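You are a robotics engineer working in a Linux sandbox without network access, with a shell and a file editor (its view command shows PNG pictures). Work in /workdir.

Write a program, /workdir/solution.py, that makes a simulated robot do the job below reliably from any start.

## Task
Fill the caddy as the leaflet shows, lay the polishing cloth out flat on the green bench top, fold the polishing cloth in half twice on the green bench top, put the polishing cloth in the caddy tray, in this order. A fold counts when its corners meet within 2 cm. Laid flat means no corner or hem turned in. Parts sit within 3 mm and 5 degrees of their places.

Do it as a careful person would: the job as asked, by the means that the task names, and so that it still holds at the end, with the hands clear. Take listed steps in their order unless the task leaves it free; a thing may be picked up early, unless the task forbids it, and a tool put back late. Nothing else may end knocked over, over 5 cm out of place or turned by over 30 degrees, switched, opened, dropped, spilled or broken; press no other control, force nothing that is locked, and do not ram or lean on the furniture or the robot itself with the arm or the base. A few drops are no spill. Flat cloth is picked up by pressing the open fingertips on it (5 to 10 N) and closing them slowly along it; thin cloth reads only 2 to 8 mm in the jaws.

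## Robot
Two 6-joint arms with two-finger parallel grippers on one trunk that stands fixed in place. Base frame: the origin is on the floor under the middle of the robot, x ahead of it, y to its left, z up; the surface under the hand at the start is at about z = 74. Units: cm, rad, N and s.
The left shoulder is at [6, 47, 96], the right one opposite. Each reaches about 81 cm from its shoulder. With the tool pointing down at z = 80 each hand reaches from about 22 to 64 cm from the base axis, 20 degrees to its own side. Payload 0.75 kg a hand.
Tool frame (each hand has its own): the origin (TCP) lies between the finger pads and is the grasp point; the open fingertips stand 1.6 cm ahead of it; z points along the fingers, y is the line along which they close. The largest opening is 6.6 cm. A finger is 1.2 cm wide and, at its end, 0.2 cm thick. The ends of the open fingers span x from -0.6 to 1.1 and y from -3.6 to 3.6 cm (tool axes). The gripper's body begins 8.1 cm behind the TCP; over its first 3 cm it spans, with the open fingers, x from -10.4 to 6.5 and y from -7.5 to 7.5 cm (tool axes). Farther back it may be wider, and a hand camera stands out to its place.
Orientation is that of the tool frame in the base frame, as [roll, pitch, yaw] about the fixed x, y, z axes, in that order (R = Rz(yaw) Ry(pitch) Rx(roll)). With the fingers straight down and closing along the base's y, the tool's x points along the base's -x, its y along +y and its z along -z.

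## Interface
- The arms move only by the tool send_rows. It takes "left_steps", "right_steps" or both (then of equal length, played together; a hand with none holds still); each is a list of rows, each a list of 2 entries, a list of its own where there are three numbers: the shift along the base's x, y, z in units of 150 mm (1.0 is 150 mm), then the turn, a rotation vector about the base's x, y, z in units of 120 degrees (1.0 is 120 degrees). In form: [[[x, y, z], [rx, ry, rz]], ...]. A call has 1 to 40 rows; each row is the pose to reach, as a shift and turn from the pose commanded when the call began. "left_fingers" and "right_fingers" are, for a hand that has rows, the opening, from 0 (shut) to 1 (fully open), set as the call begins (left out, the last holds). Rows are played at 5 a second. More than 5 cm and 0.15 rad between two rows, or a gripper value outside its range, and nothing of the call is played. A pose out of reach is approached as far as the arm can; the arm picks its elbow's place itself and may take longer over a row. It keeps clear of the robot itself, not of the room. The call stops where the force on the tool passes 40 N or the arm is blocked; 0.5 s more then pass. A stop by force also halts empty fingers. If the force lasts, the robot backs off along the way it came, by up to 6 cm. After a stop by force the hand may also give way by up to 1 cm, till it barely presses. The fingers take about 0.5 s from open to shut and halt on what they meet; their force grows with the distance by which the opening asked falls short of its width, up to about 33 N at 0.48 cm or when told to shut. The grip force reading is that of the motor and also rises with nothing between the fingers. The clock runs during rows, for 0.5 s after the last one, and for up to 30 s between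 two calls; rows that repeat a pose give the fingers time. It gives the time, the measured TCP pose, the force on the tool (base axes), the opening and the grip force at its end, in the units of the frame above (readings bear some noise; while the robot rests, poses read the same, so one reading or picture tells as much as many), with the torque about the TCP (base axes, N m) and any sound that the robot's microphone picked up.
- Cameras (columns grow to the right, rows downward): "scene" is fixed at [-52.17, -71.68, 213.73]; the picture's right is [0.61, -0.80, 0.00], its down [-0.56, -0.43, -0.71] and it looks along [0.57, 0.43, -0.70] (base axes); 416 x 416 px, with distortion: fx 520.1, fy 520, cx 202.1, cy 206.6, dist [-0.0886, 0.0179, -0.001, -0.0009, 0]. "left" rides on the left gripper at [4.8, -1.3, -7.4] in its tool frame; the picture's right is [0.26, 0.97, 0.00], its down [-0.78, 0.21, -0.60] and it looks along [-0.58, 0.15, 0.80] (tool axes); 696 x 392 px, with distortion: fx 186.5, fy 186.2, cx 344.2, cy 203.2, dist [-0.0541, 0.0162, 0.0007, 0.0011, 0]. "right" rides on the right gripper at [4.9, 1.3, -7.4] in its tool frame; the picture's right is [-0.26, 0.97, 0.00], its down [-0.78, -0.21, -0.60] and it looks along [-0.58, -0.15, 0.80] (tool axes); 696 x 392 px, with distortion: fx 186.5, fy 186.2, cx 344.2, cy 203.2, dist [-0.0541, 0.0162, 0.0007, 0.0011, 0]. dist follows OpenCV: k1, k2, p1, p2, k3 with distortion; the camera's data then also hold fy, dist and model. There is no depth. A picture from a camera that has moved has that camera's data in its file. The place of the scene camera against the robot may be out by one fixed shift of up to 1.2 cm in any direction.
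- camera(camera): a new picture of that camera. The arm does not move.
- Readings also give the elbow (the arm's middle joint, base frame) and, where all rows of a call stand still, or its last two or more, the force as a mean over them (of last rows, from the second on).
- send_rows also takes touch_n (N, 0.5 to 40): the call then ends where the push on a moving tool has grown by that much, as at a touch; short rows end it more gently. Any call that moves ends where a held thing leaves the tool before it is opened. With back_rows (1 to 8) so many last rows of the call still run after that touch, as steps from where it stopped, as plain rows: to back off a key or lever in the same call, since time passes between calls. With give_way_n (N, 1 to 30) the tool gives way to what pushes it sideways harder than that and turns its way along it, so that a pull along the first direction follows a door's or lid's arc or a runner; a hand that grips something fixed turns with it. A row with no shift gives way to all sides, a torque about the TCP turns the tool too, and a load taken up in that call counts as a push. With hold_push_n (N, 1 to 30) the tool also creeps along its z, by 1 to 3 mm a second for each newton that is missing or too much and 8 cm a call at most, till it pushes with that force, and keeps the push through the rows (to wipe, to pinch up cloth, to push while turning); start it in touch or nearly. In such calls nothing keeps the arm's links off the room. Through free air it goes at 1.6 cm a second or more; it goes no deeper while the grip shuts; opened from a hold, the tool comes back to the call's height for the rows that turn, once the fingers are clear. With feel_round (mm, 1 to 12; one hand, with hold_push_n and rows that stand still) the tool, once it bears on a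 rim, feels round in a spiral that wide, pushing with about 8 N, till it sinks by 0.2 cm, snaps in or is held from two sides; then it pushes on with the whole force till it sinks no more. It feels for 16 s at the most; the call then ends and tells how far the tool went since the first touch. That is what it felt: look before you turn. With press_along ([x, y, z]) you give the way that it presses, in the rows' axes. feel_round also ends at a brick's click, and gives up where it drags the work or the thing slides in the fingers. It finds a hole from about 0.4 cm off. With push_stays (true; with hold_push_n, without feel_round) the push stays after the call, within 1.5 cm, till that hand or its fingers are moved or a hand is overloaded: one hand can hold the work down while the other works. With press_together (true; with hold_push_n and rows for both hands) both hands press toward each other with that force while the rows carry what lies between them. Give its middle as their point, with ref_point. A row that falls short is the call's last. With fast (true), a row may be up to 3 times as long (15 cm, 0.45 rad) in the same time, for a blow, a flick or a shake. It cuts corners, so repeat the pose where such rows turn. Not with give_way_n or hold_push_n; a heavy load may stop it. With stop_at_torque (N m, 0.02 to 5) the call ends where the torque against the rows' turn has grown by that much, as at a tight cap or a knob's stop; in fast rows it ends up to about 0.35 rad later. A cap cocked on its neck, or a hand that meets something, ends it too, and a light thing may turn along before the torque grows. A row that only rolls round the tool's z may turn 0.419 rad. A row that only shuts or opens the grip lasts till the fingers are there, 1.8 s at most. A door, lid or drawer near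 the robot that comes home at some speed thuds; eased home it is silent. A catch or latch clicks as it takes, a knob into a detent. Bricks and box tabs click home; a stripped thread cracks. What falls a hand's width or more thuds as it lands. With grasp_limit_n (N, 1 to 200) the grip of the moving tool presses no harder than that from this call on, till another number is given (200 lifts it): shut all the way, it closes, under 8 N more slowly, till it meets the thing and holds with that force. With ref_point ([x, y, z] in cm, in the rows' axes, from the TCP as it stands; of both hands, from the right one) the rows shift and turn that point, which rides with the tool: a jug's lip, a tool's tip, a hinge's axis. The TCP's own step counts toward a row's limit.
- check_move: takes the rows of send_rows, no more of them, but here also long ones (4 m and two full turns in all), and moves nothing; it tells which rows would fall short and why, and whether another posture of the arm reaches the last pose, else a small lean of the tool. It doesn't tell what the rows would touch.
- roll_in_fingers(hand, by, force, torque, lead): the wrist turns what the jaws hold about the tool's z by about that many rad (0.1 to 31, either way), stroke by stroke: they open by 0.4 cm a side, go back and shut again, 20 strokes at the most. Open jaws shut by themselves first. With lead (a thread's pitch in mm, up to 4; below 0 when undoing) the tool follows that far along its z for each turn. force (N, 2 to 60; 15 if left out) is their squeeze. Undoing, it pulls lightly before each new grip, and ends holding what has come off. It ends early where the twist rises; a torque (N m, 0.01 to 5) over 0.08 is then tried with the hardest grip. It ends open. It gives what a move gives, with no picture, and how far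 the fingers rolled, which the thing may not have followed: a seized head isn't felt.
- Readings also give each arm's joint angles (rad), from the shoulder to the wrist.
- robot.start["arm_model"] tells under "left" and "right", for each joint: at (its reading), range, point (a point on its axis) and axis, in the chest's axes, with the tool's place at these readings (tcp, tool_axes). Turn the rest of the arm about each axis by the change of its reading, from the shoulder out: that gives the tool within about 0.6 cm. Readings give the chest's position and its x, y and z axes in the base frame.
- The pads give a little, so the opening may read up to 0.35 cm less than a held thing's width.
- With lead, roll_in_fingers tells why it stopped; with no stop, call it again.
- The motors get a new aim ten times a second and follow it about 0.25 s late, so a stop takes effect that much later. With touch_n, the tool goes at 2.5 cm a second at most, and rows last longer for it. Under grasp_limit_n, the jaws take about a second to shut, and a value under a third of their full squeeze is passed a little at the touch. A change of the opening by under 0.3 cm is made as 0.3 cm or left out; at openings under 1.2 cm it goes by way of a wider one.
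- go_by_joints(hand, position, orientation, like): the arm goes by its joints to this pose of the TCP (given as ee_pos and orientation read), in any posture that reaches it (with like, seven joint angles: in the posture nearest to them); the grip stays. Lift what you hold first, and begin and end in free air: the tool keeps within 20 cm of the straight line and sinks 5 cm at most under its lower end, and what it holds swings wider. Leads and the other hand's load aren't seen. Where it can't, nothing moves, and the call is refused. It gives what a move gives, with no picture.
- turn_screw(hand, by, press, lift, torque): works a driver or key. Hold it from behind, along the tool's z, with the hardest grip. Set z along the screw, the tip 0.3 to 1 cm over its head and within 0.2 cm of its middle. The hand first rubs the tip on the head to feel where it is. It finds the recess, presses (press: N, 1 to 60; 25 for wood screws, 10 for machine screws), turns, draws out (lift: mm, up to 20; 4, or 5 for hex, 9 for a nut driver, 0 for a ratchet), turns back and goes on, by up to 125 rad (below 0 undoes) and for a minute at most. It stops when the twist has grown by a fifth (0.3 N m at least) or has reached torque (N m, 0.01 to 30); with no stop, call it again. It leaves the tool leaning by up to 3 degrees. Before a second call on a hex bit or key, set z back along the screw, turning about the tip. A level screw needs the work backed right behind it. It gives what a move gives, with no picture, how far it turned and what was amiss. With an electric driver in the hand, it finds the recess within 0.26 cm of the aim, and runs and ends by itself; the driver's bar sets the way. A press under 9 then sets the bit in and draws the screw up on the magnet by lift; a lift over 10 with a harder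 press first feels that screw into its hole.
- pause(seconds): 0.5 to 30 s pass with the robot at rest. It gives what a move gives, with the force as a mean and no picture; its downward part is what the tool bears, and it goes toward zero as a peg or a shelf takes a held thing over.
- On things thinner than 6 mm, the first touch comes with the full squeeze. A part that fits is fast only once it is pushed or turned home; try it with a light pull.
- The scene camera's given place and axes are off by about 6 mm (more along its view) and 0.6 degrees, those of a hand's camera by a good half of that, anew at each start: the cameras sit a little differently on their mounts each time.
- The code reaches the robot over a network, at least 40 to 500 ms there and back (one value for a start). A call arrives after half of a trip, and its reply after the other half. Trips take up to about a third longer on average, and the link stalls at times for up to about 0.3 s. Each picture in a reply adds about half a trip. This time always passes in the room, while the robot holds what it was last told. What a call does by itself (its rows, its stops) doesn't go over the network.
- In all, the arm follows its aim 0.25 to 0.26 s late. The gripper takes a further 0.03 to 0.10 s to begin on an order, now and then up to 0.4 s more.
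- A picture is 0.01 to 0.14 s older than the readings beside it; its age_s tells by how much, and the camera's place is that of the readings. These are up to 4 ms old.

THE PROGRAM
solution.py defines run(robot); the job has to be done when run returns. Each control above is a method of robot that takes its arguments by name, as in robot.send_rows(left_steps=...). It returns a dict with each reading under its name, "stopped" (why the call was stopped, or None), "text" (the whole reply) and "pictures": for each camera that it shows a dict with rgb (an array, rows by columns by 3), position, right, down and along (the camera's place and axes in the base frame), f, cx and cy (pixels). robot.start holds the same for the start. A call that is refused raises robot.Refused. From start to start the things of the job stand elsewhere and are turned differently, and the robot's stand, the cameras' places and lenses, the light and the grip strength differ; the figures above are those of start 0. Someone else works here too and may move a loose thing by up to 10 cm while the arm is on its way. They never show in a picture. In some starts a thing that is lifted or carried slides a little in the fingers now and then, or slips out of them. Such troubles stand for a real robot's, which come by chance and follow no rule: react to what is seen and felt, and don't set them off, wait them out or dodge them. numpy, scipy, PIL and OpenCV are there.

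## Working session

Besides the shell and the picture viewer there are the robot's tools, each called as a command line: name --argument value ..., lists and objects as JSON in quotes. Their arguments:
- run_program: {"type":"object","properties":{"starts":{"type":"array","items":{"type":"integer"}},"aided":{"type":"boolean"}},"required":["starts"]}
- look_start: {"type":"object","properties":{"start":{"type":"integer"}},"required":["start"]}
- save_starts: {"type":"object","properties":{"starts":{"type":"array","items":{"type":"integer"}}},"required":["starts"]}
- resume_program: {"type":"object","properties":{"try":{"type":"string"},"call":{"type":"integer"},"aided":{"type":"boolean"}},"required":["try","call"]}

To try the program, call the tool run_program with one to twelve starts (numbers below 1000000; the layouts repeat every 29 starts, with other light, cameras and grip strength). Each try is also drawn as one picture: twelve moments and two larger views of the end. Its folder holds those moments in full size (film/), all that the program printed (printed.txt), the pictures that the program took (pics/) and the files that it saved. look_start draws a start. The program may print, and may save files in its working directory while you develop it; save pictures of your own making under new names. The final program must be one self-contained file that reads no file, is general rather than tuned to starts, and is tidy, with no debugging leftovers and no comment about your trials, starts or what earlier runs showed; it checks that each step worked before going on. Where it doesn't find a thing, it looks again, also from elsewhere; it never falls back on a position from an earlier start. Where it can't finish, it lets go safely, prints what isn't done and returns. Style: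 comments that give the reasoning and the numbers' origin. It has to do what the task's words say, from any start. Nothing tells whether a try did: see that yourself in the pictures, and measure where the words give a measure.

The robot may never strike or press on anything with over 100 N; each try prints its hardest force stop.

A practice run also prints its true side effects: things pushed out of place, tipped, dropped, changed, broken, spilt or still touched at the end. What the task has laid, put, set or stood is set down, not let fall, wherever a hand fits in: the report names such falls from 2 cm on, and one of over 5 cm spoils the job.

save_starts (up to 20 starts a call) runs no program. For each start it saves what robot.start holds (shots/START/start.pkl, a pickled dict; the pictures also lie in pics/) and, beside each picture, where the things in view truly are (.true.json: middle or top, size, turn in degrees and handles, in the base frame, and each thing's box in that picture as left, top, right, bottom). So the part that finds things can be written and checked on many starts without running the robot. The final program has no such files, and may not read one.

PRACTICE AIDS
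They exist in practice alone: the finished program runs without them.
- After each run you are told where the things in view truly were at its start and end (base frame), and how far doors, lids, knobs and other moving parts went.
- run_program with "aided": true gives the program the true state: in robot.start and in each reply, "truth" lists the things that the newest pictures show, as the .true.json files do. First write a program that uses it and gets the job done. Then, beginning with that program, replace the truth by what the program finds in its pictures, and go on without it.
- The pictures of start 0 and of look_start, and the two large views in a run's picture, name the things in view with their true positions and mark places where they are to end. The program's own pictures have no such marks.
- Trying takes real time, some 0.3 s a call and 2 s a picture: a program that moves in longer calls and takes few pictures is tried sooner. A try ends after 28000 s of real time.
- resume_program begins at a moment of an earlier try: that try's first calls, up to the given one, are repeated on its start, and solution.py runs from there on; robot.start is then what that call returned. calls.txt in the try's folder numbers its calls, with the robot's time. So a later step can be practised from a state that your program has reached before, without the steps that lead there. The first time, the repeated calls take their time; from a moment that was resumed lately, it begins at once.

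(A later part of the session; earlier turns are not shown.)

run_program --starts '[516,518,520,521,524,526,504,510,513,528,531,532]' --aided true

```text
start 516: the program ran to its end; ended at 475 s after 189 calls; force stops 0; side effects: none; picture: runs/057_start516/film.png
truly, at the start (base frame, cm): lemon oil bottle middle [41.3, 39.2, 79.9], turned 93.0 degrees; paste wax jar middle [26.0, 48.2, 75.9], turned 35.0 degrees; nut lubricant stick middle [36.6, 42.0, 79.2], turned -139.0 degrees; lacquer gloss bottle middle [51.1, 43.4, 80.7], turned -18.0 degrees; string cleaner bottle middle [32.9, 32.3, 77.7], turned 171.0 degrees; polishing cloth middle [48.3, -35.7, 76.0], its own corners [[44.1, -29.9, 74.1], [39.3, -37.9, 74.9], [55.9, -38.9, 74.1], [53.7, -25.7, 74.1]], 22% lying open; green bench top top [64.8, -1.5, 74.0], turned 90.0 degrees; caddy tray top [40.3, 19.0, 74.6], turned -90.0 degrees; care caddy middle [44.3, 19.0, 75.6], turned -90.0 degrees; brown work board middle [45.3, 38.5, 74.6], turned -90.0 degrees; caddy leaflet middle [77.5, 20.3, 87.3], turned -93.0 degrees
truly, at the end (base frame, cm): lemon oil bottle middle [41.3, 39.2, 79.9], turned 93.0 degrees; paste wax jar middle [26.0, 48.2, 75.9], turned 35.0 degrees; nut lubricant stick middle [36.6, 42.0, 79.2], turned -139.0 degrees; lacquer gloss bottle middle [51.1, 43.4, 80.7], turned -18.0 degrees; string cleaner bottle middle [32.9, 32.3, 77.7], turned 171.0 degrees; polishing cloth middle [45.1, -15.3, 74.3], its own corners [[46.8, -0.8, 74.3], [51.4, -30.3, 75.3], [31.9, -31.6, 74.1], [30.8, -0.5, 74.1]], 76% lying open; green bench top top [64.8, -1.5, 74.0], turned 90.0 degrees; caddy tray top [40.3, 19.0, 74.6], turned -90.0 degrees; brown work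 board middle [45.3, 38.5, 74.6], turned -90.0 degrees

start 518: the program ran to its end; ended at 413 s after 183 calls; force stops 0; side effects: none; picture: runs/057_start518/film.png
truly, at the start (base frame, cm): lemon oil bottle middle [29.9, 42.6, 79.9], turned -148.0 degrees; paste wax jar middle [52.3, 31.9, 77.7], turned 103.0 degrees; nut lubricant stick middle [58.5, 47.8, 75.0], turned 0.0 degrees; lacquer gloss bottle middle [37.6, 51.6, 75.6], turned 179.0 degrees; string cleaner bottle middle [37.1, 34.7, 79.7], turned -45.0 degrees; polishing cloth middle [47.3, -30.8, 76.1], its own corners [[41.7, -25.3, 74.1], [38.5, -34.6, 75.1], [55.2, -31.9, 74.1], [51.9, -19.8, 74.1]], 23% lying open; green bench top top [64.8, -1.5, 74.0], turned 90.0 degrees; caddy tray top [40.3, 19.0, 74.6], turned -90.0 degrees; brown work board middle [45.3, 38.5, 74.6], turned -90.0 degrees; care caddy middle [44.3, 19.0, 75.6], turned -90.0 degrees; caddy leaflet middle [79.2, 20.2, 87.3], turned -84.0 degrees
truly, at the end (base frame, cm): lemon oil bottle middle [29.9, 42.6, 79.9], turned -148.0 degrees; paste wax jar middle [52.3, 31.9, 77.7], turned 103.0 degrees; nut lubricant stick middle [58.5, 47.8, 75.0], turned 0.0 degrees; lacquer gloss bottle middle [37.6, 51.6, 75.6], turned 179.0 degrees; string cleaner bottle middle [37.1, 34.7, 79.7], turned -45.0 degrees; polishing cloth middle [41.7, -12.9, 74.6], its own corners [[45.1, -22.9, 74.2], [43.8, -18.9, 76.5], [45.6, -22.3, 74.1], [45.3, -22.5, 74.2]], 26% lying open; green bench top top [64.8, -1.5, 74.0], turned 90.0 degrees; caddy tray top [40.3, 19.0, 74.6], turned -90.0 degrees; brown work board middle [45.3, 38.5, 74.6], turned -90.0 degrees

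start 520: the program ran to its end; ended at 480 s after 190 calls; force stops 0; side effects: none; picture: runs/057_start520/film.png
truly, at the start (base frame, cm): lemon oil bottle middle [55.1, 36.2, 79.9], turned -86.0 degrees; paste wax jar middle [45.2, 44.5, 75.9], turned -2.0 degrees; nut lubricant stick middle [64.9, 32.3, 77.4], turned 40.0 degrees; lacquer gloss bottle middle [38.5, 46.2, 75.6], turned 179.0 degrees; string cleaner bottle middle [55.4, 28.7, 79.7], turned 165.0 degrees; polishing cloth middle [52.5, -41.5, 76.0], its own corners [[45.1, -36.5, 74.8], [42.2, -43.5, 75.4], [62.9, -42.0, 74.1], [56.6, -30.9, 74.1]], 23% lying open; green bench top top [64.8, -6.5, 74.0], turned 90.0 degrees; caddy tray top [40.3, 14.0, 74.6], turned -90.0 degrees; care caddy middle [44.3, 14.0, 75.6], turned -90.0 degrees
truly, at the end (base frame, cm): lemon oil bottle middle [55.1, 36.2, 79.9], turned -86.0 degrees; paste wax jar middle [45.2, 44.5, 75.9], turned -2.0 degrees; nut lubricant stick middle [64.9, 32.3, 77.4], turned 40.0 degrees; lacquer gloss bottle middle [38.5, 46.2, 75.6], turned 179.0 degrees; string cleaner bottle middle [55.4, 28.7, 79.7], turned 165.0 degrees; polishing cloth middle [41.4, -16.9, 74.4], its own corners [[28.7, 0.0, 74.1], [47.6, -3.2, 76.5], [55.0, -31.4, 74.1], [25.8, -31.2, 74.1]], 80% lying open; green bench top top [64.8, -6.5, 74.0], turned 90.0 degrees; caddy tray top [40.3, 14.0, 74.6], turned -90.0 degrees; brown work board middle [45.3, 33.5, 74.6], turned -90.0 degrees

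start 521: the program ran to its end; ended at 368 s after 199 calls; force stops 32, the hardest at 64 N; side effects: none; picture: runs/057_start521/film.png
truly, at the start (base frame, cm): lemon oil bottle middle [61.1, 41.0, 79.9], turned -24.0 degrees; paste wax jar middle [31.7, 40.9, 78.2], turned 73.0 degrees; nut lubricant stick middle [56.0, 34.0, 79.2], turned 22.0 degrees; lacquer gloss bottle middle [39.4, 41.4, 80.7], turned 76.0 degrees; string cleaner bottle middle [48.0, 48.4, 75.2], turned -179.0 degrees; polishing cloth middle [53.0, -34.0, 75.7], its own corners [[45.8, -31.4, 74.1], [44.7, -39.9, 74.6], [62.9, -34.3, 74.1], [53.3, -21.1, 74.1]], 28% lying open; green bench top top [64.8, -1.5, 74.0], turned 90.0 degrees; caddy tray top [40.3, 19.0, 74.6], turned -90.0 degrees; brown work board middle [45.2, 38.3, 74.6], turned -91.0 degrees; care caddy middle [44.3, 19.0, 75.6], turned -90.0 degrees
truly, at the end (base frame, cm): lemon oil bottle middle [61.1, 41.0, 79.9], turned -24.0 degrees; paste wax jar middle [31.7, 40.9, 78.2], turned 73.0 degrees; nut lubricant stick middle [56.0, 34.0, 79.2], turned 22.0 degrees; lacquer gloss bottle middle [39.4, 41.4, 80.7], turned 76.0 degrees; string cleaner bottle middle [48.0, 48.4, 75.2], turned -179.0 degrees; polishing cloth middle [53.0, -34.0, 75.7], its own corners [[45.8, -31.4, 74.1], [44.7, -39.9, 74.6], [62.9, -34.3, 74.1], [53.3, -21.1, 74.1]], 28% lying open; green bench top top [64.8, -1.5, 74.0], turned 90.0 degrees; caddy tray top [40.3, 19.0, 74.6], turned -90.0 degrees; brown work board middle [45.2, 38.3, 74.6], turned -91.0 degrees

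start 524: the program ran to its end; ended at 463 s after 171 calls; force stops 0; side effects: none; picture: runs/057_start524/film.png
truly, at the start (base frame, cm): lemon oil bottle middle [52.3, 42.7, 79.9], turned -121.0 degrees; paste wax jar middle [31.7, 42.3, 78.2], turned -119.0 degrees; nut lubricant stick middle [61.7, 42.2, 78.0], turned 82.0 degrees; lacquer gloss bottle middle [56.8, 35.3, 80.7], turned -30.0 degrees; string cleaner bottle middle [46.1, 39.6, 79.7], turned 16.0 degrees; polishing cloth middle [46.0, -33.5, 76.1], its own corners [[41.5, -28.0, 74.1], [36.7, -35.5, 75.7], [53.8, -36.6, 74.1], [52.7, -22.2, 74.1]], 23% lying open; green bench top top [64.8, -1.5, 74.0], turned 90.0 degrees; caddy tray top [40.3, 19.0, 74.6], turned -90.0 degrees; care caddy middle [44.3, 19.0, 75.6], turned -90.0 degrees
truly, at the end (base frame, cm): lemon oil bottle middle [52.3, 42.7, 79.9], turned -121.0 degrees; paste wax jar middle [31.7, 42.3, 78.2], turned -119.0 degrees; nut lubricant stick middle [61.7, 42.2, 78.0], turned 82.0 degrees; lacquer gloss bottle middle [56.8, 35.3, 80.7], turned -30.0 degrees; string cleaner bottle middle [46.1, 39.6, 79.7], turned 16.0 degrees; polishing cloth middle [40.8, -11.7, 74.6], its own corners [[45.7, -21.5, 74.1], [44.6, -20.0, 75.5], [45.3, -20.2, 74.1], [44.8, -20.9, 74.1]], 27% lying open; green bench top top [64.8, -1.5, 74.0], turned 90.0 degrees; caddy tray top [40.3, 19.0, 74.6], turned -90.0 degrees; brown work board middle [44.2, 38.5, 74.6], turned -90.0 degrees

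start 526: the program ran to its end; ended at 565 s after 286 calls; force stops 0; side effects: none; picture: runs/057_start526/film.png
truly, at the start (base frame, cm): lemon oil bottle middle [41.9, 48.0, 79.9], turned 49.0 degrees; paste wax jar middle [29.7, 43.8, 78.2], turned -108.0 degrees; nut lubricant stick middle [31.9, 38.3, 77.2], turned 3.0 degrees; lacquer gloss bottle middle [52.9, 46.1, 80.7], turned 122.0 degrees; string cleaner bottle middle [55.8, 39.6, 79.7], turned 176.0 degrees; polishing cloth middle [42.6, -28.1, 75.9], its own corners [[35.7, -21.2, 74.1], [33.5, -29.8, 75.4], [43.4, -25.6, 79.2], [47.2, -18.1, 74.1]], 21% lying open; green bench top top [64.8, 3.5, 74.0], turned 90.0 degrees; caddy tray top [40.3, 24.0, 74.6], turned -90.0 degrees; care caddy middle [44.3, 24.0, 75.6], turned -90.0 degrees; brown work board middle [45.2, 43.5, 74.6], turned -89.0 degrees
truly, at the end (base frame, cm): lemon oil bottle middle [41.9, 48.0, 79.9], turned 49.0 degrees; paste wax jar middle [29.7, 43.8, 78.2], turned -108.0 degrees; nut lubricant stick middle [31.9, 38.3, 77.2], turned 3.0 degrees; lacquer gloss bottle middle [52.9, 46.1, 80.7], turned 122.0 degrees; string cleaner bottle middle [55.8, 39.6, 79.7], turned 176.0 degrees; polishing cloth middle [38.6, 24.5, 75.1], its own corners [[46.2, 18.1, 75.4], [44.2, 15.7, 74.7], [44.9, 15.7, 74.8], [45.1, 15.7, 75.4]], 26% lying open; green bench top top [64.8, 3.5, 74.0], turned 90.0 degrees; caddy tray top [40.3, 24.0, 74.6], turned -90.0 degrees; folded red t-shirt middle [46.2, -59.4, 76.9], turned -89.0 degrees; folded red t-shirt middle [47.9, -58.9, 74.9], turned -91.0 degrees; brown work board middle [45.2, 43.5, 74.6], turned -89.0 degrees; care caddy middle [44.3, 24.0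, 75.6], turned -90.0 degrees

start 504: the program ran to its end; ended at 638 s after 303 calls; force stops 0; side effects: none; picture: runs/057_start504/film.png
truly, at the start (base frame, cm): lemon oil bottle middle [56.6, 36.3, 79.9], turned -13.0 degrees; paste wax jar middle [31.7, 45.9, 75.9], turned -179.0 degrees; nut lubricant stick middle [62.0, 33.2, 78.0], turned -144.0 degrees; lacquer gloss bottle middle [31.0, 36.0, 80.7], turned -146.0 degrees; string cleaner bottle middle [47.9, 47.3, 75.2], turned -4.0 degrees; polishing cloth middle [46.0, -33.7, 75.8], its own corners [[37.7, -31.4, 74.1], [38.5, -41.0, 75.0], [53.7, -32.0, 74.1], [46.3, -23.8, 75.5]], 29% lying open; green bench top top [64.8, -1.5, 74.0], turned 90.0 degrees; caddy tray top [40.3, 19.0, 74.6], turned -90.0 degrees; care caddy middle [44.3, 19.0, 75.6], turned -90.0 degrees; brown work board middle [44.4, 37.4, 74.6], turned -87.0 degrees
truly, at the end (base frame, cm): lemon oil bottle middle [56.6, 36.3, 79.9], turned -13.0 degrees; paste wax jar middle [31.7, 45.9, 75.9], turned -179.0 degrees; nut lubricant stick middle [62.0, 33.2, 78.0], turned -144.0 degrees; lacquer gloss bottle middle [31.0, 36.0, 80.7], turned -146.0 degrees; string cleaner bottle middle [47.9, 47.3, 75.2], turned -4.0 degrees; polishing cloth middle [41.1, -11.4, 74.6], its own corners [[48.9, -18.6, 74.6], [45.1, -18.0, 77.2], [46.1, -21.1, 74.7], [44.3, -21.5, 74.3]], 27% lying open; green bench top top [64.8, -1.5, 74.0], turned 90.0 degrees; caddy tray top [40.3, 19.0, 74.6], turned -90.0 degrees; brown work board middle [44.4, 37.4, 74.6], turned -87.0 degrees

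start 510: the program ran to its end; ended at 494 s after 193 calls; force stops 0; side effects: none; picture: runs/057_start510/film.png
truly, at the start (base frame, cm): lemon oil bottle middle [59.2, 34.7, 79.9], turned -45.0 degrees; paste wax jar middle [29.9, 49.6, 75.9], turned 180.0 degrees; nut lubricant stick middle [34.5, 34.0, 79.2], turned 35.0 degrees; lacquer gloss bottle middle [56.7, 39.8, 80.7], turned -90.0 degrees; string cleaner bottle middle [58.7, 49.0, 75.2], turned 1.0 degrees; polishing cloth middle [45.3, -31.5, 75.9], its own corners [[37.4, -28.4, 74.1], [37.4, -37.7, 74.3], [55.7, -30.3, 74.1], [43.9, -19.8, 74.1]], 27% lying open; green bench top top [64.8, -1.5, 74.0], turned 90.0 degrees; caddy tray top [40.3, 19.0, 74.6], turned -90.0 degrees; brown work board middle [45.3, 38.5, 74.6], turned -90.0 degrees; care caddy middle [44.3, 19.0, 75.6], turned -90.0 degrees; caddy leaflet middle [77.4, 12.8, 87.3], turned -96.0 degrees
truly, at the end (base frame, cm): lemon oil bottle middle [59.2, 34.7, 79.9], turned -45.0 degrees; paste wax jar middle [29.9, 49.6, 75.9], turned 180.0 degrees; nut lubricant stick middle [34.5, 34.0, 79.2], turned 35.0 degrees; lacquer gloss bottle middle [56.7, 39.8, 80.7], turned -90.0 degrees; string cleaner bottle middle [58.7, 49.0, 75.2], turned 1.0 degrees; polishing cloth middle [41.2, -13.3, 74.4], its own corners [[27.4, 3.2, 74.1], [45.8, -0.8, 74.8], [56.2, -24.7, 74.1], [25.9, -28.1, 74.1]], 83% lying open; green bench top top [64.8, -1.5, 74.0], turned 90.0 degrees; caddy tray top [40.3, 19.0, 74.6], turned -90.0 degrees; brown work board middle [45.3, 38.5, 74.6], turned -90.0 degrees

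start 513: the program ran to its end; ended at 513 s after 241 calls; force stops 0; side effects: none; picture: runs/057_start513/film.png
truly, at the start (base frame, cm): lemon oil bottle middle [66.3, 36.1, 75.4], turned -90.0 degrees; paste wax jar middle [53.3, 29.0, 78.2], turned 95.0 degrees; nut lubricant stick middle [48.0, 39.4, 78.0], turned -63.0 degrees; lacquer gloss bottle middle [60.7, 30.0, 80.7], turned -113.0 degrees; string cleaner bottle middle [37.2, 29.8, 79.7], turned -90.0 degrees; polishing cloth middle [51.7, -36.5, 75.8], its own corners [[45.3, -33.0, 74.1], [44.3, -42.4, 74.7], [57.4, -34.5, 76.9], [52.7, -24.4, 74.1]], 24% lying open; green bench top top [64.8, -6.5, 74.0], turned 90.0 degrees; caddy tray top [40.3, 14.0, 74.6], turned -90.0 degrees; care caddy middle [44.3, 14.0, 75.6], turned -90.0 degrees
truly, at the end (base frame, cm): lemon oil bottle middle [66.3, 36.1, 75.4], turned -90.0 degrees; paste wax jar middle [53.3, 29.0, 78.2], turned 95.0 degrees; nut lubricant stick middle [48.0, 39.4, 78.0], turned -63.0 degrees; lacquer gloss bottle middle [60.7, 30.0, 80.7], turned -113.0 degrees; string cleaner bottle middle [37.2, 29.8, 79.7], turned -90.0 degrees; polishing cloth middle [45.0, -14.1, 75.8], its own corners [[40.9, -17.4, 74.8], [39.1, -15.2, 74.1], [45.8, -22.5, 74.2], [47.9, -14.2, 74.2]], 16% lying open; green bench top top [64.8, -6.5, 74.0], turned 90.0 degrees; caddy tray top [40.3, 14.0, 74.6], turned -90.0 degrees; brown work board middle [45.2, 33.3, 74.6], turned -90.0 degrees

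start 528: the program ran to its end; ended at 254 s after 134 calls; force stops 0; side effects: none; picture: runs/057_start528/film.png
truly, at the start (base frame, cm): lemon oil bottle middle [37.5, 34.1, 79.9], turned 27.0 degrees; paste wax jar middle [53.5, 33.6, 78.2], turned 101.0 degrees; nut lubricant stick middle [62.3, 32.7, 78.0], turned -40.0 degrees; lacquer gloss bottle middle [58.7, 39.6, 80.7], turned -139.0 degrees; string cleaner bottle middle [40.9, 41.7, 79.7], turned 80.0 degrees; polishing cloth middle [45.3, -33.8, 76.0], its own corners [[38.0, -29.2, 74.1], [38.0, -39.3, 74.3], [54.6, -35.7, 74.1], [45.6, -21.9, 74.5]], 23% lying open; green bench top top [64.8, -1.5, 74.0], turned 90.0 degrees; caddy tray top [40.3, 19.0, 74.6], turned -90.0 degrees; care caddy middle [44.3, 19.0, 75.6], turned -90.0 degrees; brown work board middle [45.3, 38.5, 74.6], turned -90.0 degrees
truly, at the end (base frame, cm): lemon oil bottle middle [55.1, 27.6, 79.3], turned 177.0 degrees; paste wax jar middle [54.9, 22.9, 77.6], turned 116.0 degrees; nut lubricant stick middle [54.9, 18.6, 78.6], turned -85.0 degrees; lacquer gloss bottle middle [54.9, 14.5, 80.1], turned -169.0 degrees; string cleaner bottle middle [54.9, 10.3, 79.1], turned 170.0 degrees; polishing cloth middle [45.3, -33.8, 76.0], its own corners [[38.0, -29.2, 74.1], [38.0, -39.3, 74.3], [54.6, -35.7, 74.1], [45.6, -21.9, 74.5]], 23% lying open; green bench top top [64.8, -1.5, 74.0], turned 90.0 degrees; caddy tray top [40.3, 19.0, 74.6], turned -90.0 degrees; folded red t-shirt middle [46.2, -64.4, 76.9], turned -89.0 degrees; folded red t-shirt middle [47.9, -63.9, 74.9], turned -91.0 degrees; brown work board middle [45.3, 38.5, 74.6], turned -90.0 degrees
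done 253.9 0

start 531: the program ran to its end; ended at 388 s after 181 calls; force stops 0; side effects: none; picture: runs/057_start531/film.png
truly, at the start (base frame, cm): lemon oil bottle middle [67.3, 49.2, 75.4], turned -91.0 degrees; paste wax jar middle [34.6, 44.0, 78.2], turned 95.0 degrees; nut lubricant stick middle [42.2, 54.5, 78.0], turned -19.0 degrees; lacquer gloss bottle middle [51.6, 61.5, 75.6], turned -1.0 degrees; string cleaner bottle middle [33.1, 52.2, 79.7], turned 112.0 degrees; polishing cloth middle [55.7, -24.7, 75.9], its own corners [[50.2, -20.1, 74.1], [46.4, -28.8, 74.1], [63.3, -29.1, 74.1], [61.2, -13.4, 74.1]], 26% lying open; green bench top top [64.8, 8.5, 74.0], turned 90.0 degrees; caddy tray top [40.3, 29.0, 74.6], turned -90.0 degrees; care caddy middle [44.3, 29.0, 75.6], turned -90.0 degrees; brown work board middle [44.9, 48.3, 74.6], turned -91.0 degrees
truly, at the end (base frame, cm): lemon oil bottle middle [55.2, 37.5, 79.3], turned 132.0 degrees; paste wax jar middle [55.1, 32.8, 77.6], turned -39.0 degrees; nut lubricant stick middle [55.1, 28.4, 78.6], turned -18.0 degrees; lacquer gloss bottle middle [55.1, 24.3, 80.1], turned 126.0 degrees; string cleaner bottle middle [55.1, 20.2, 79.1], turned -113.0 degrees; polishing cloth middle [55.7, -24.7, 75.9], its own corners [[50.2, -20.1, 74.1], [46.4, -28.8, 74.1], [63.3, -29.1, 74.1], [61.2, -13.4, 74.1]], 26% lying open; green bench top top [64.8, 8.5, 74.0], turned 90.0 degrees; caddy tray top [40.4, 28.9, 74.6], turned -90.0 degrees; folded red t-shirt middle [46.2, -54.4, 76.9], turned -89.0 degrees; brown work board middle [44.9, 48.3, 74.6], turned -91.0 degrees; folded red t-shirt middle [47.9, -53.9, 74.9], turned -91.0 degrees; care caddy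 middle [44.4, 28.9, 75.6], turned -90.0 degrees
done 387.7 0

start 532: the program ran to its end; ended at 299 s after 148 calls; force stops 0; side effects: none; picture: runs/057_start532/film.png
truly, at the start (base frame, cm): lemon oil bottle middle [43.5, 39.4, 78.7], turned 89.0 degrees; paste wax jar middle [35.2, 28.8, 78.2], turned 11.0 degrees; nut lubricant stick middle [57.5, 35.6, 79.2], turned 23.0 degrees; lacquer gloss bottle middle [54.9, 29.3, 80.7], turned -135.0 degrees; string cleaner bottle middle [61.3, 43.7, 75.2], turned -179.0 degrees; polishing cloth middle [47.9, -40.8, 75.9], its own corners [[40.6, -36.2, 74.2], [39.3, -45.9, 74.1], [55.9, -41.4, 74.1], [51.7, -28.3, 74.1]], 26% lying open; green bench top top [64.8, -6.5, 74.0], turned 90.0 degrees; caddy tray top [40.3, 14.0, 74.6], turned -90.0 degrees; care caddy middle [44.3, 14.0, 75.6], turned -90.0 degrees; brown work board middle [47.3, 32.9, 74.6], turned -87.0 degrees; caddy leaflet middle [77.3, 17.8, 87.3], turned -85.0 degrees
truly, at the end (base frame, cm): lemon oil bottle middle [55.0, 22.7, 79.3], turned 180.0 degrees; paste wax jar middle [54.9, 17.9, 77.6], turned -79.0 degrees; nut lubricant stick middle [54.9, 13.6, 78.6], turned -37.0 degrees; lacquer gloss bottle middle [54.9, 9.6, 80.1], turned -121.0 degrees; string cleaner bottle middle [55.0, 5.3, 79.1], turned -172.0 degrees; polishing cloth middle [47.9, -40.8, 75.9], its own corners [[40.6, -36.2, 74.2], [39.3, -45.9, 74.1], [55.9, -41.4, 74.1], [51.7, -28.3, 74.1]], 26% lying open; green bench top top [64.8, -6.5, 74.0], turned 90.0 degrees; caddy tray top [40.3, 14.0, 74.6], turned -90.0 degrees; folded red t-shirt middle [46.2, -69.4, 76.9], turned -89.0 degrees; folded red t-shirt middle [47.9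, -68.9, 74.9], turned -91.0 degrees; brown work board middle [47.3, 32.9, 74.6], turned -87.0 degrees
done 299.1 0
```

```bash
cd /workdir; for s in 516 518 520 521 524 526 504 510 513; do echo "=== $s"; grep -hE "^LOOK|TROUBLE|ABORT|^END|TRAY" runs/057_start$s/log.txt | cut -c1-230 | head -24; done; tail -5 runs/057_start521/log.txt
```

```text
=== 516
LOOK heap 21 58.0 1 0.21 [17.6, 4.66, 16.56, 23.55] 4.18 T[[44.5,-29.7,0.1],[39.8,-37.8,0.9],[56.4,-38.6,0.1],[54.1,-25.4,0.1]] open 0.22 top 80.7
LOOK open_out 99 252.7 1 0.7 [22.52, 32.32, 28.15, 24.98] 3.29 T[[51.7,1.9,0.5],[59.1,-20.8,0.1],[35.2,-33.7,0.1],[30.2,-2.7,0.1]] open 0.7 top 79.2
LOOK lay_flat 133 332.7 3 1.01 [31.62, 31.84, 31.54, 30.91] 1.58 T[[59.5,4.1,0.1],[58.3,-25.3,0.1],[28.5,-28.1,0.1],[28.1,3.6,0.1]] open 0.98 top 75.0
LOOK turn_round 161 403.2 3 0.78 [25.78, 30.92, 23.88, 30.88] 1.15 T[[31.0,-0.4,0.1],[34.4,-30.3,1.9],[51.2,-30.5,0.3],[49.2,-1.4,0.3]] open 0.77 top 76.9
LOOK turn_round 189 474.5 3 0.78 [23.12, 31.24, 25.39, 31.64] 0.46 T[[47.0,-0.6,0.3],[51.9,-30.0,1.3],[32.4,-31.5,0.1],[31.0,-0.5,0.1]] open 0.76 top 75.9
ABORT late
=== 518
LOOK heap 23 59.8 1 0.22 [14.52, 12.0, 17.03, 21.04] 3.37 T[[41.6,-24.6,0.1],[38.6,-34.0,1.1],[55.2,-31.0,0.1],[51.7,-19.0,0.1]] open 0.23 top 83.1
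LOOK open_out 69 181.6 2 0.84 [23.88, 31.4, 28.97, 30.99] 1.49 T[[29.9,3.0,0.9],[47.3,0.6,0.3],[56.6,-26.3,0.1],[26.7,-27.6,0.2]] open 0.83 top 77.0
LOOK lay_flat 103 259.9 3 1.0 [30.79, 31.64, 31.33, 31.31] 0.65 T[[28.8,4.0,0.8],[59.2,4.2,0.2],[59.9,-27.0,0.5],[28.6,-27.3,0.2]] open 1.0 top 75.2
LOOK fold_once 124 313.6 1 0.52 [31.94, 15.81, 31.96, 15.55] 0.42 T[[24.4,-15.8,0.8],[24.6,-15.2,0.1],[54.5,-25.0,0.1],[54.4,-25.3,0.3]] open 0.5 top 75.7
LOOK fold_again 183 412.2 2 0.25 [16.25, 15.61, 14.08, 16.96] 2.08 T[[45.0,-22.2,0.2],[43.6,-18.2,2.5],[45.5,-21.6,0.1],[45.2,-21.8,0.2]] open 0.26 top 78.0
ABORT late
=== 520
LOOK heap 25 62.9 2 0.22 [19.31, 16.56, 10.57, 15.46] 3.27 T[[45.5,-36.4,0.8],[42.5,-43.4,1.4],[63.2,-42.0,0.1],[57.0,-30.9,0.1]] open 0.23 top 81.4
LOOK open_out 71 187.9 3 0.38 [49.35, 8.27, 23.64, 32.04] 9.55 T[[53.4,-28.2,0.5],[55.1,-1.9,0.4],[54.4,-30.3,0.1],[30.8,-31.8,2.1]] open 0.39 top 78.3
LOOK open_out 125 313.2 2 0.51 [29.81, 31.55, 24.02, 20.13] 6.04 T[[35.6,-19.1,0.1],[56.0,-0.6,0.5],[39.4,-22.3,0.1],[51.0,-36.6,0.1]] open 0.48 top 77.7
LOOK open_out 190 479.4 2 0.8 [20.93, 30.94, 29.4, 32.12] 1.89 T[[29.2,0.1,0.1],[48.1,-3.1,2.5],[55.4,-31.4,0.1],[26.2,-31.0,0.1]] open 0.8 top 77.0
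ABORT late
=== 521
LOOK heap 27 68.2 1 0.37 [19.09, 22.6, 24.32, 14.15] 5.75 T[[44.9,-31.5,0.1],[43.8,-40.0,0.6],[62.0,-34.4,0.1],[52.4,-21.2,0.1]] open 0.28 top 79.0
TROUBLE open_out the cloth couldn't be pinched up
LOOK let_go 43 95.9 1 0.36 [23.16, 24.18, 13.73, 18.34] 5.91 T[[44.9,-31.5,0.1],[43.8,-40.0,0.6],[62.0,-34.4,0.1],[52.4,-21.2,0.1]] open 0.28 top 79.0
TROUBLE open_out the cloth couldn't be pinched up
LOOK let_go 59 123.4 1 0.36 [18.77, 22.99, 24.07, 13.14] 5.68 T[[44.9,-31.5,0.1],[43.8,-40.0,0.6],[62.0,-34.4,0.1],[52.4,-21.2,0.1]] open 0.28 top 79.0
TROUBLE open_out the cloth couldn't be pinched up
LOOK let_go 75 151.7 1 0.36 [23.22, 24.24, 13.32, 18.57] 5.9 T[[44.9,-31.5,0.1],[43.8,-40.0,0.6],[62.0,-34.4,0.1],[52.4,-21.2,0.1]] open 0.28 top 79.0
TROUBLE open_out the cloth couldn't be pinched up
LOOK let_go 91 179.1 1 0.37 [23.03, 23.99, 13.59, 18.96] 5.72 T[[44.9,-31.5,0.1],[43.8,-40.0,0.6],[62.0,-34.4,0.1],[52.4,-21.2,0.1]] open 0.28 top 79.0
TROUBLE open_out the cloth couldn't be pinched up
LOOK let_go 106 205.4 1 0.36 [18.4, 22.93, 24.12, 13.4] 5.6 T[[44.9,-31.5,0.1],[43.8,-40.0,0.6],[62.0,-34.4,0.1],[52.4,-21.2,0.1]] open 0.28 top 79.0
TROUBLE open_out the cloth couldn't be pinched up
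LOOK let_go 122 232.5 1 0.36 [18.9, 23.04, 23.94, 13.38] 5.76 T[[44.9,-31.5,0.1],[43.8,-40.0,0.6],[62.0,-34.4,0.1],[52.4,-21.2,0.1]] open 0.28 top 79.0
TROUBLE open_out the cloth couldn't be pinched up
LOOK let_go 137 259.2 1 0.36 [22.91, 24.05, 13.51, 18.69] 5.61 T[[44.9,-31.5,0.1],[43.8,-40.0,0.6],[62.0,-34.4,0.1],[52.4,-21.2,0.1]] open 0.28 top 79.0
TROUBLE open_out the cloth couldn't be pinched up
LOOK let_go 153 287.3 1 0.36 [23.26, 24.17, 13.43, 18.85] 5.97 T[[44.9,-31.5,0.1],[43.8,-40.0,0.6],[62.0,-34.4,0.1],[52.4,-21.2,0.1]] open 0.28 top 79.0
TROUBLE open_out the cloth couldn't be pinched up
LOOK let_go 168 313.6 1 0.36 [23.19, 24.03, 13.33, 19.02] 5.85 T[[44.9,-31.5,0.1],[43.8,-40.0,0.6],[62.0,-34.4,0.1],[52.4,-21.2,0.1]] open 0.28 top 79.0
TROUBLE open_out the cloth couldn't be pinched up
LOOK let_go 183 339.9 1 0.37 [23.15, 24.2, 13.44, 18.72] 5.81 T[[44.9,-31.5,0.1],[43.8,-40.0,0.6],[62.0,-34.4,0.1],[52.4,-21.2,0.1]] open 0.28 top 79.0
TROUBLE open_out the cloth couldn't be pinched up
LOOK let_go 199 367.4 1 0.36 [18.4, 23.25, 24.54, 13.51] 5.96 T[[44.9,-31.5,0.1],[43.8,-40.0,0.6],[62.0,-34.4,0.1],[52.4,-21.2,0.1]] open 0.28 top 79.0
ABORT late
=== 524
LOOK heap 23 69.5 1 0.22 [5.28, 16.56, 19.0, 22.93] 3.33 T[[42.0,-28.1,0.1],[37.2,-35.6,1.7],[54.3,-36.6,0.1],[53.1,-22.2,0.1]] open 0.23 top 80.7
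LOOK open_out 70 210.0 2 0.79 [20.29, 31.98, 29.6, 30.93] 1.87 T[[32.0,3.7,1.3],[53.3,-0.4,0.1],[58.3,-27.4,0.1],[27.3,-26.7,0.2]] open 0.79 top 76.8
LOOK lay_flat 99 294.0 3 1.0 [31.41, 31.91, 31.22, 30.71] 0.46 T[[28.6,3.7,0.7],[59.4,3.5,0.1],[60.1,-27.2,0.1],[28.5,-27.8,0.2]] open 0.98 top 74.7
LOOK fold_once 120 355.9 1 0.52 [32.01, 15.82, 32.0, 15.85] 0.36 T[[24.8,-14.8,1.0],[24.9,-14.2,0.2],[54.6,-23.9,0.1],[54.4,-24.9,0.2]] open 0.51 top 75.7
LOOK fold_again 171 462.0 2 0.26 [16.82, 15.9, 15.63, 16.51] 2.55 T[[46.1,-21.6,0.1],[45.0,-20.1,1.5],[45.7,-20.3,0.1],[45.2,-21.0,0.1]] open 0.27 top 77.3
ABORT late
=== 526
LOOK heap 21 53.1 1 0.21 [17.03, 5.23, 17.31, 22.66] 2.57 T[[35.7,-21.0,0.1],[33.6,-29.6,1.4],[43.4,-25.3,5.2],[47.2,-17.8,0.1]] open 0.21 top 80.3
LOOK open_out 115 256.5 2 0.79 [24.36, 31.98, 26.86, 29.21] 2.24 T[[54.3,0.8,0.1],[57.1,-24.9,0.1],[32.1,-32.9,0.1],[29.5,-1.5,0.1]] open 0.78 top 78.8
LOOK lay_flat 147 326.8 3 1.0 [31.22, 31.92, 31.22, 30.72] 0.41 T[[59.8,3.6,0.1],[59.8,-27.7,0.7],[28.6,-28.4,0.1],[28.5,3.3,0.1]] open 0.99 top 74.8
LOOK fold_once 171 381.8 2 0.52 [32.07, 15.8, 32.4, 15.92] 0.47 T[[24.4,-14.8,0.1],[54.6,-24.7,0.1],[55.1,-25.2,0.2],[24.9,-15.6,0.1]] open 0.51 top 76.0
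TROUBLE fold_again the strip's corners couldn't be scooped up
LOOK trouble 202 422.6 2 0.52 [32.27, 16.05, 31.84, 15.48] 0.73 T[[22.8,-14.1,-0.2],[52.5,-24.4,0.1],[53.0,-24.7,0.2],[22.9,-15.5,0.0]] open 0.51 top 75.7
LOOK drawn 214 442.1 2 0.52 [31.83, 15.96, 32.28, 15.91] 0.51 T[[24.0,-14.5,0.1],[54.2,-24.1,0.1],[54.8,-24.4,0.2],[24.4,-15.7,0.0]] open 0.52 top 75.8
LOOK fold_again 264 523.3 2 0.26 [15.6, 15.78, 15.71, 15.93] 0.4 T[[45.4,-21.1,2.0],[45.6,-22.3,0.1],[46.1,-22.6,0.3],[46.2,-22.9,0.8]] open 0.26 top 76.0
TRAY 285 562.1 0.26 [15.84, 15.93, 16.01, 16.0] 0.65 [[-12.58, 9.33], [-14.16, -6.52], [1.71, -8.66], [3.12, 7.27]] T[[46.0,18.4,1.4],[44.0,16.0,0.7],[44.7,16.0,0.8],[44.9,16.0,1.4]] open 0.26 top 77.1
END 286 565.4 T[[46.0,18.4,1.4],[44.0,16.0,0.7],[44.7,16.0,0.8],[44.9,16.0,1.4]] open 0.26 top 77.1
=== 504
LOOK heap 21 55.1 1 0.29 [19.64, 13.86, 22.73, 17.0] 5.6 T[[38.0,-31.3,0.1],[38.8,-40.9,1.0],[54.0,-32.0,0.1],[46.7,-23.8,1.5]] open 0.29 top 80.7
LOOK open_out 115 276.7 3 0.66 [21.61, 29.39, 24.91, 27.17] 2.16 T[[50.9,2.2,0.5],[30.5,-2.1,0.1],[33.5,-29.9,0.1],[58.2,-22.4,0.1]] open 0.66 top 79.6
LOOK turn_round 151 359.3 3 0.77 [25.33, 31.26, 24.81, 29.33] 0.83 T[[30.9,-0.5,0.2],[49.0,-0.9,0.3],[50.8,-26.2,0.6],[33.2,-31.9,0.1]] open 0.75 top 78.1
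LOOK lay_flat 181 428.5 3 1.02 [31.43, 31.9, 31.65, 31.43] 0.46 T[[28.4,3.3,0.2],[59.9,3.1,0.2],[60.1,-28.2,0.3],[28.6,-28.4,0.1]] open 1.0 top 74.8
LOOK fold_once 205 484.9 2 0.52 [31.76, 15.73, 32.53, 15.71] 0.42 T[[24.7,-13.4,0.3],[25.2,-14.3,0.1],[55.1,-24.4,0.7],[54.4,-24.7,0.6]] open 0.51 top 75.2
TROUBLE fold_again the strip's corners couldn't be scooped up
LOOK trouble 238 529.3 2 0.52 [31.71, 15.57, 32.5, 15.85] 0.58 T[[23.1,-13.2,0.1],[23.9,-13.9,-1.0],[53.4,-24.1,0.6],[52.6,-24.4,0.5]] open 0.51 top 75.3
LOOK drawn 252 550.9 2 0.51 [31.6, 15.37, 32.34, 15.86] 0.37 T[[24.2,-13.5,0.1],[24.5,-14.2,0.1],[54.5,-23.8,0.7],[53.8,-24.1,0.7]] open 0.52 top 75.1
LOOK fold_again 303 637.6 2 0.28 [15.11, 16.01, 18.12, 17.88] 2.8 T[[49.3,-18.6,0.6],[45.5,-18.0,3.2],[46.5,-21.1,0.7],[44.7,-21.5,0.3]] open 0.27 top 77.2
ABORT late
=== 510
LOOK heap 25 63.5 1 0.26 [18.03, 20.41, 18.39, 12.81] 3.94 T[[37.9,-28.6,0.1],[37.9,-37.9,0.3],[56.2,-30.4,0.1],[44.4,-19.9,0.1]] open 0.27 top 80.3
LOOK open_out 87 219.9 3 0.69 [21.88, 29.34, 28.12, 25.73] 1.91 T[[58.7,-20.0,0.1],[51.9,1.0,0.1],[29.0,-2.2,0.1],[34.2,-30.0,0.1]] open 0.7 top 78.8
TROUBLE turn_round the cloth has slipped out
LOOK let_go 122 307.1 1 0.17 [10.95, 15.13, 12.23, 13.97] 1.0 T[[43.4,-14.9,0.1],[41.1,-8.9,0.1],[39.1,-7.8,1.9],[43.6,-20.0,0.1]] open 0.17 top 80.3
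LOOK open_out 193 493.9 3 0.84 [24.85, 31.53, 29.39, 30.01] 1.64 T[[27.8,3.0,0.1],[46.3,-0.9,0.8],[56.7,-24.8,0.1],[26.4,-28.3,0.1]] open 0.83 top 77.0
ABORT late
=== 513
LOOK heap 21 55.0 1 0.24 [17.19, 5.9, 18.31, 24.41] 3.05 T[[45.1,-33.1,0.1],[44.1,-42.5,0.7],[57.2,-34.7,2.9],[52.6,-24.6,0.1]] open 0.24 top 79.7
LOOK open_out 84 202.4 3 0.9 [28.59, 32.7, 29.14, 28.82] 1.1 T[[56.0,-3.4,0.1],[55.6,-30.0,0.1],[26.0,-31.6,0.1],[29.5,-0.4,0.1]] open 0.87 top 77.2
LOOK lay_flat 119 275.0 3 1.0 [30.46, 31.8, 31.59, 31.15] 0.49 T[[59.6,-0.6,0.3],[59.7,-31.8,0.1],[28.5,-32.0,0.1],[29.3,-0.7,0.1]] open 0.98 top 74.8
LOOK fold_once 142 327.9 2 0.52 [32.0, 15.68, 32.2, 15.98] 0.43 T[[24.4,-15.0,0.1],[54.4,-24.8,0.1],[54.7,-25.3,0.3],[24.8,-15.4,0.3]] open 0.51 top 75.4
LOOK fold_again 192 407.6 2 0.26 [15.6, 16.01, 15.88, 15.75] 0.53 T[[46.1,-22.8,1.6],[45.7,-23.0,0.1],[46.0,-23.4,0.3],[46.4,-23.4,1.0]] open 0.26 top 76.0
TRAY 213 446.0 0.32 [13.85, 18.89, 19.21, 23.37] 3.93 [[-11.48, 3.83], [-13.99, -14.89], [5.17, -13.53], [1.16, 9.49]] T[[45.1,6.8,2.6],[38.3,-2.2,0.1],[38.7,-2.3,0.1],[45.8,6.5,2.3]] open 0.31 top 77.9
TROUBLE put_in_tray the cloth doesn't lie folded in the tray
TRAY 220 458.2 0.32 [13.91, 19.13, 18.52, 23.38] 3.72 [[-11.32, 4.21], [-14.06, -14.72], [4.43, -13.78], [1.57, 9.43]] T[[45.1,6.8,2.6],[38.3,-2.2,0.1],[38.7,-2.3,0.1],[45.8,6.5,2.3]] open 0.31 top 77.9
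TRAY 238 506.4 0.12 [9.52, 13.73, 6.6, 19.74] 2.17 [[-7.48, -25.99], [-0.05, -37.54], [5.96, -40.26], [0.76, -21.22]] T[[40.8,-17.5,0.8],[39.0,-15.3,0.1],[45.7,-22.6,0.2],[47.8,-14.3,0.2]] open 0.16 top 81.4
LOOK trouble 241 513.1 1 0.16 [15.82, 17.49, 4.83, 18.02] 2.32 T[[40.8,-17.5,0.8],[39.0,-15.3,0.1],[45.7,-22.6,0.2],[47.8,-14.3,0.2]] open 0.16 top 81.4
ABORT late
TROUBLE open_out the cloth couldn't be pinched up
  front 24.8 0.0 0.0 0.0
LOOK let_go 199 367.4 1 0.36 [18.4, 23.25, 24.54, 13.51] 5.96 T[[44.9,-31.5,0.1],[43.8,-40.0,0.6],[62.0,-34.4,0.1],[52.4,-21.2,0.1]] open 0.28 top 79.0
  near [[2.15, 'c0 [-2.4, 3.6]', -57], [2.28, 'c1 [-2.3, -0.1]', 30]] 12.22
ABORT late
```

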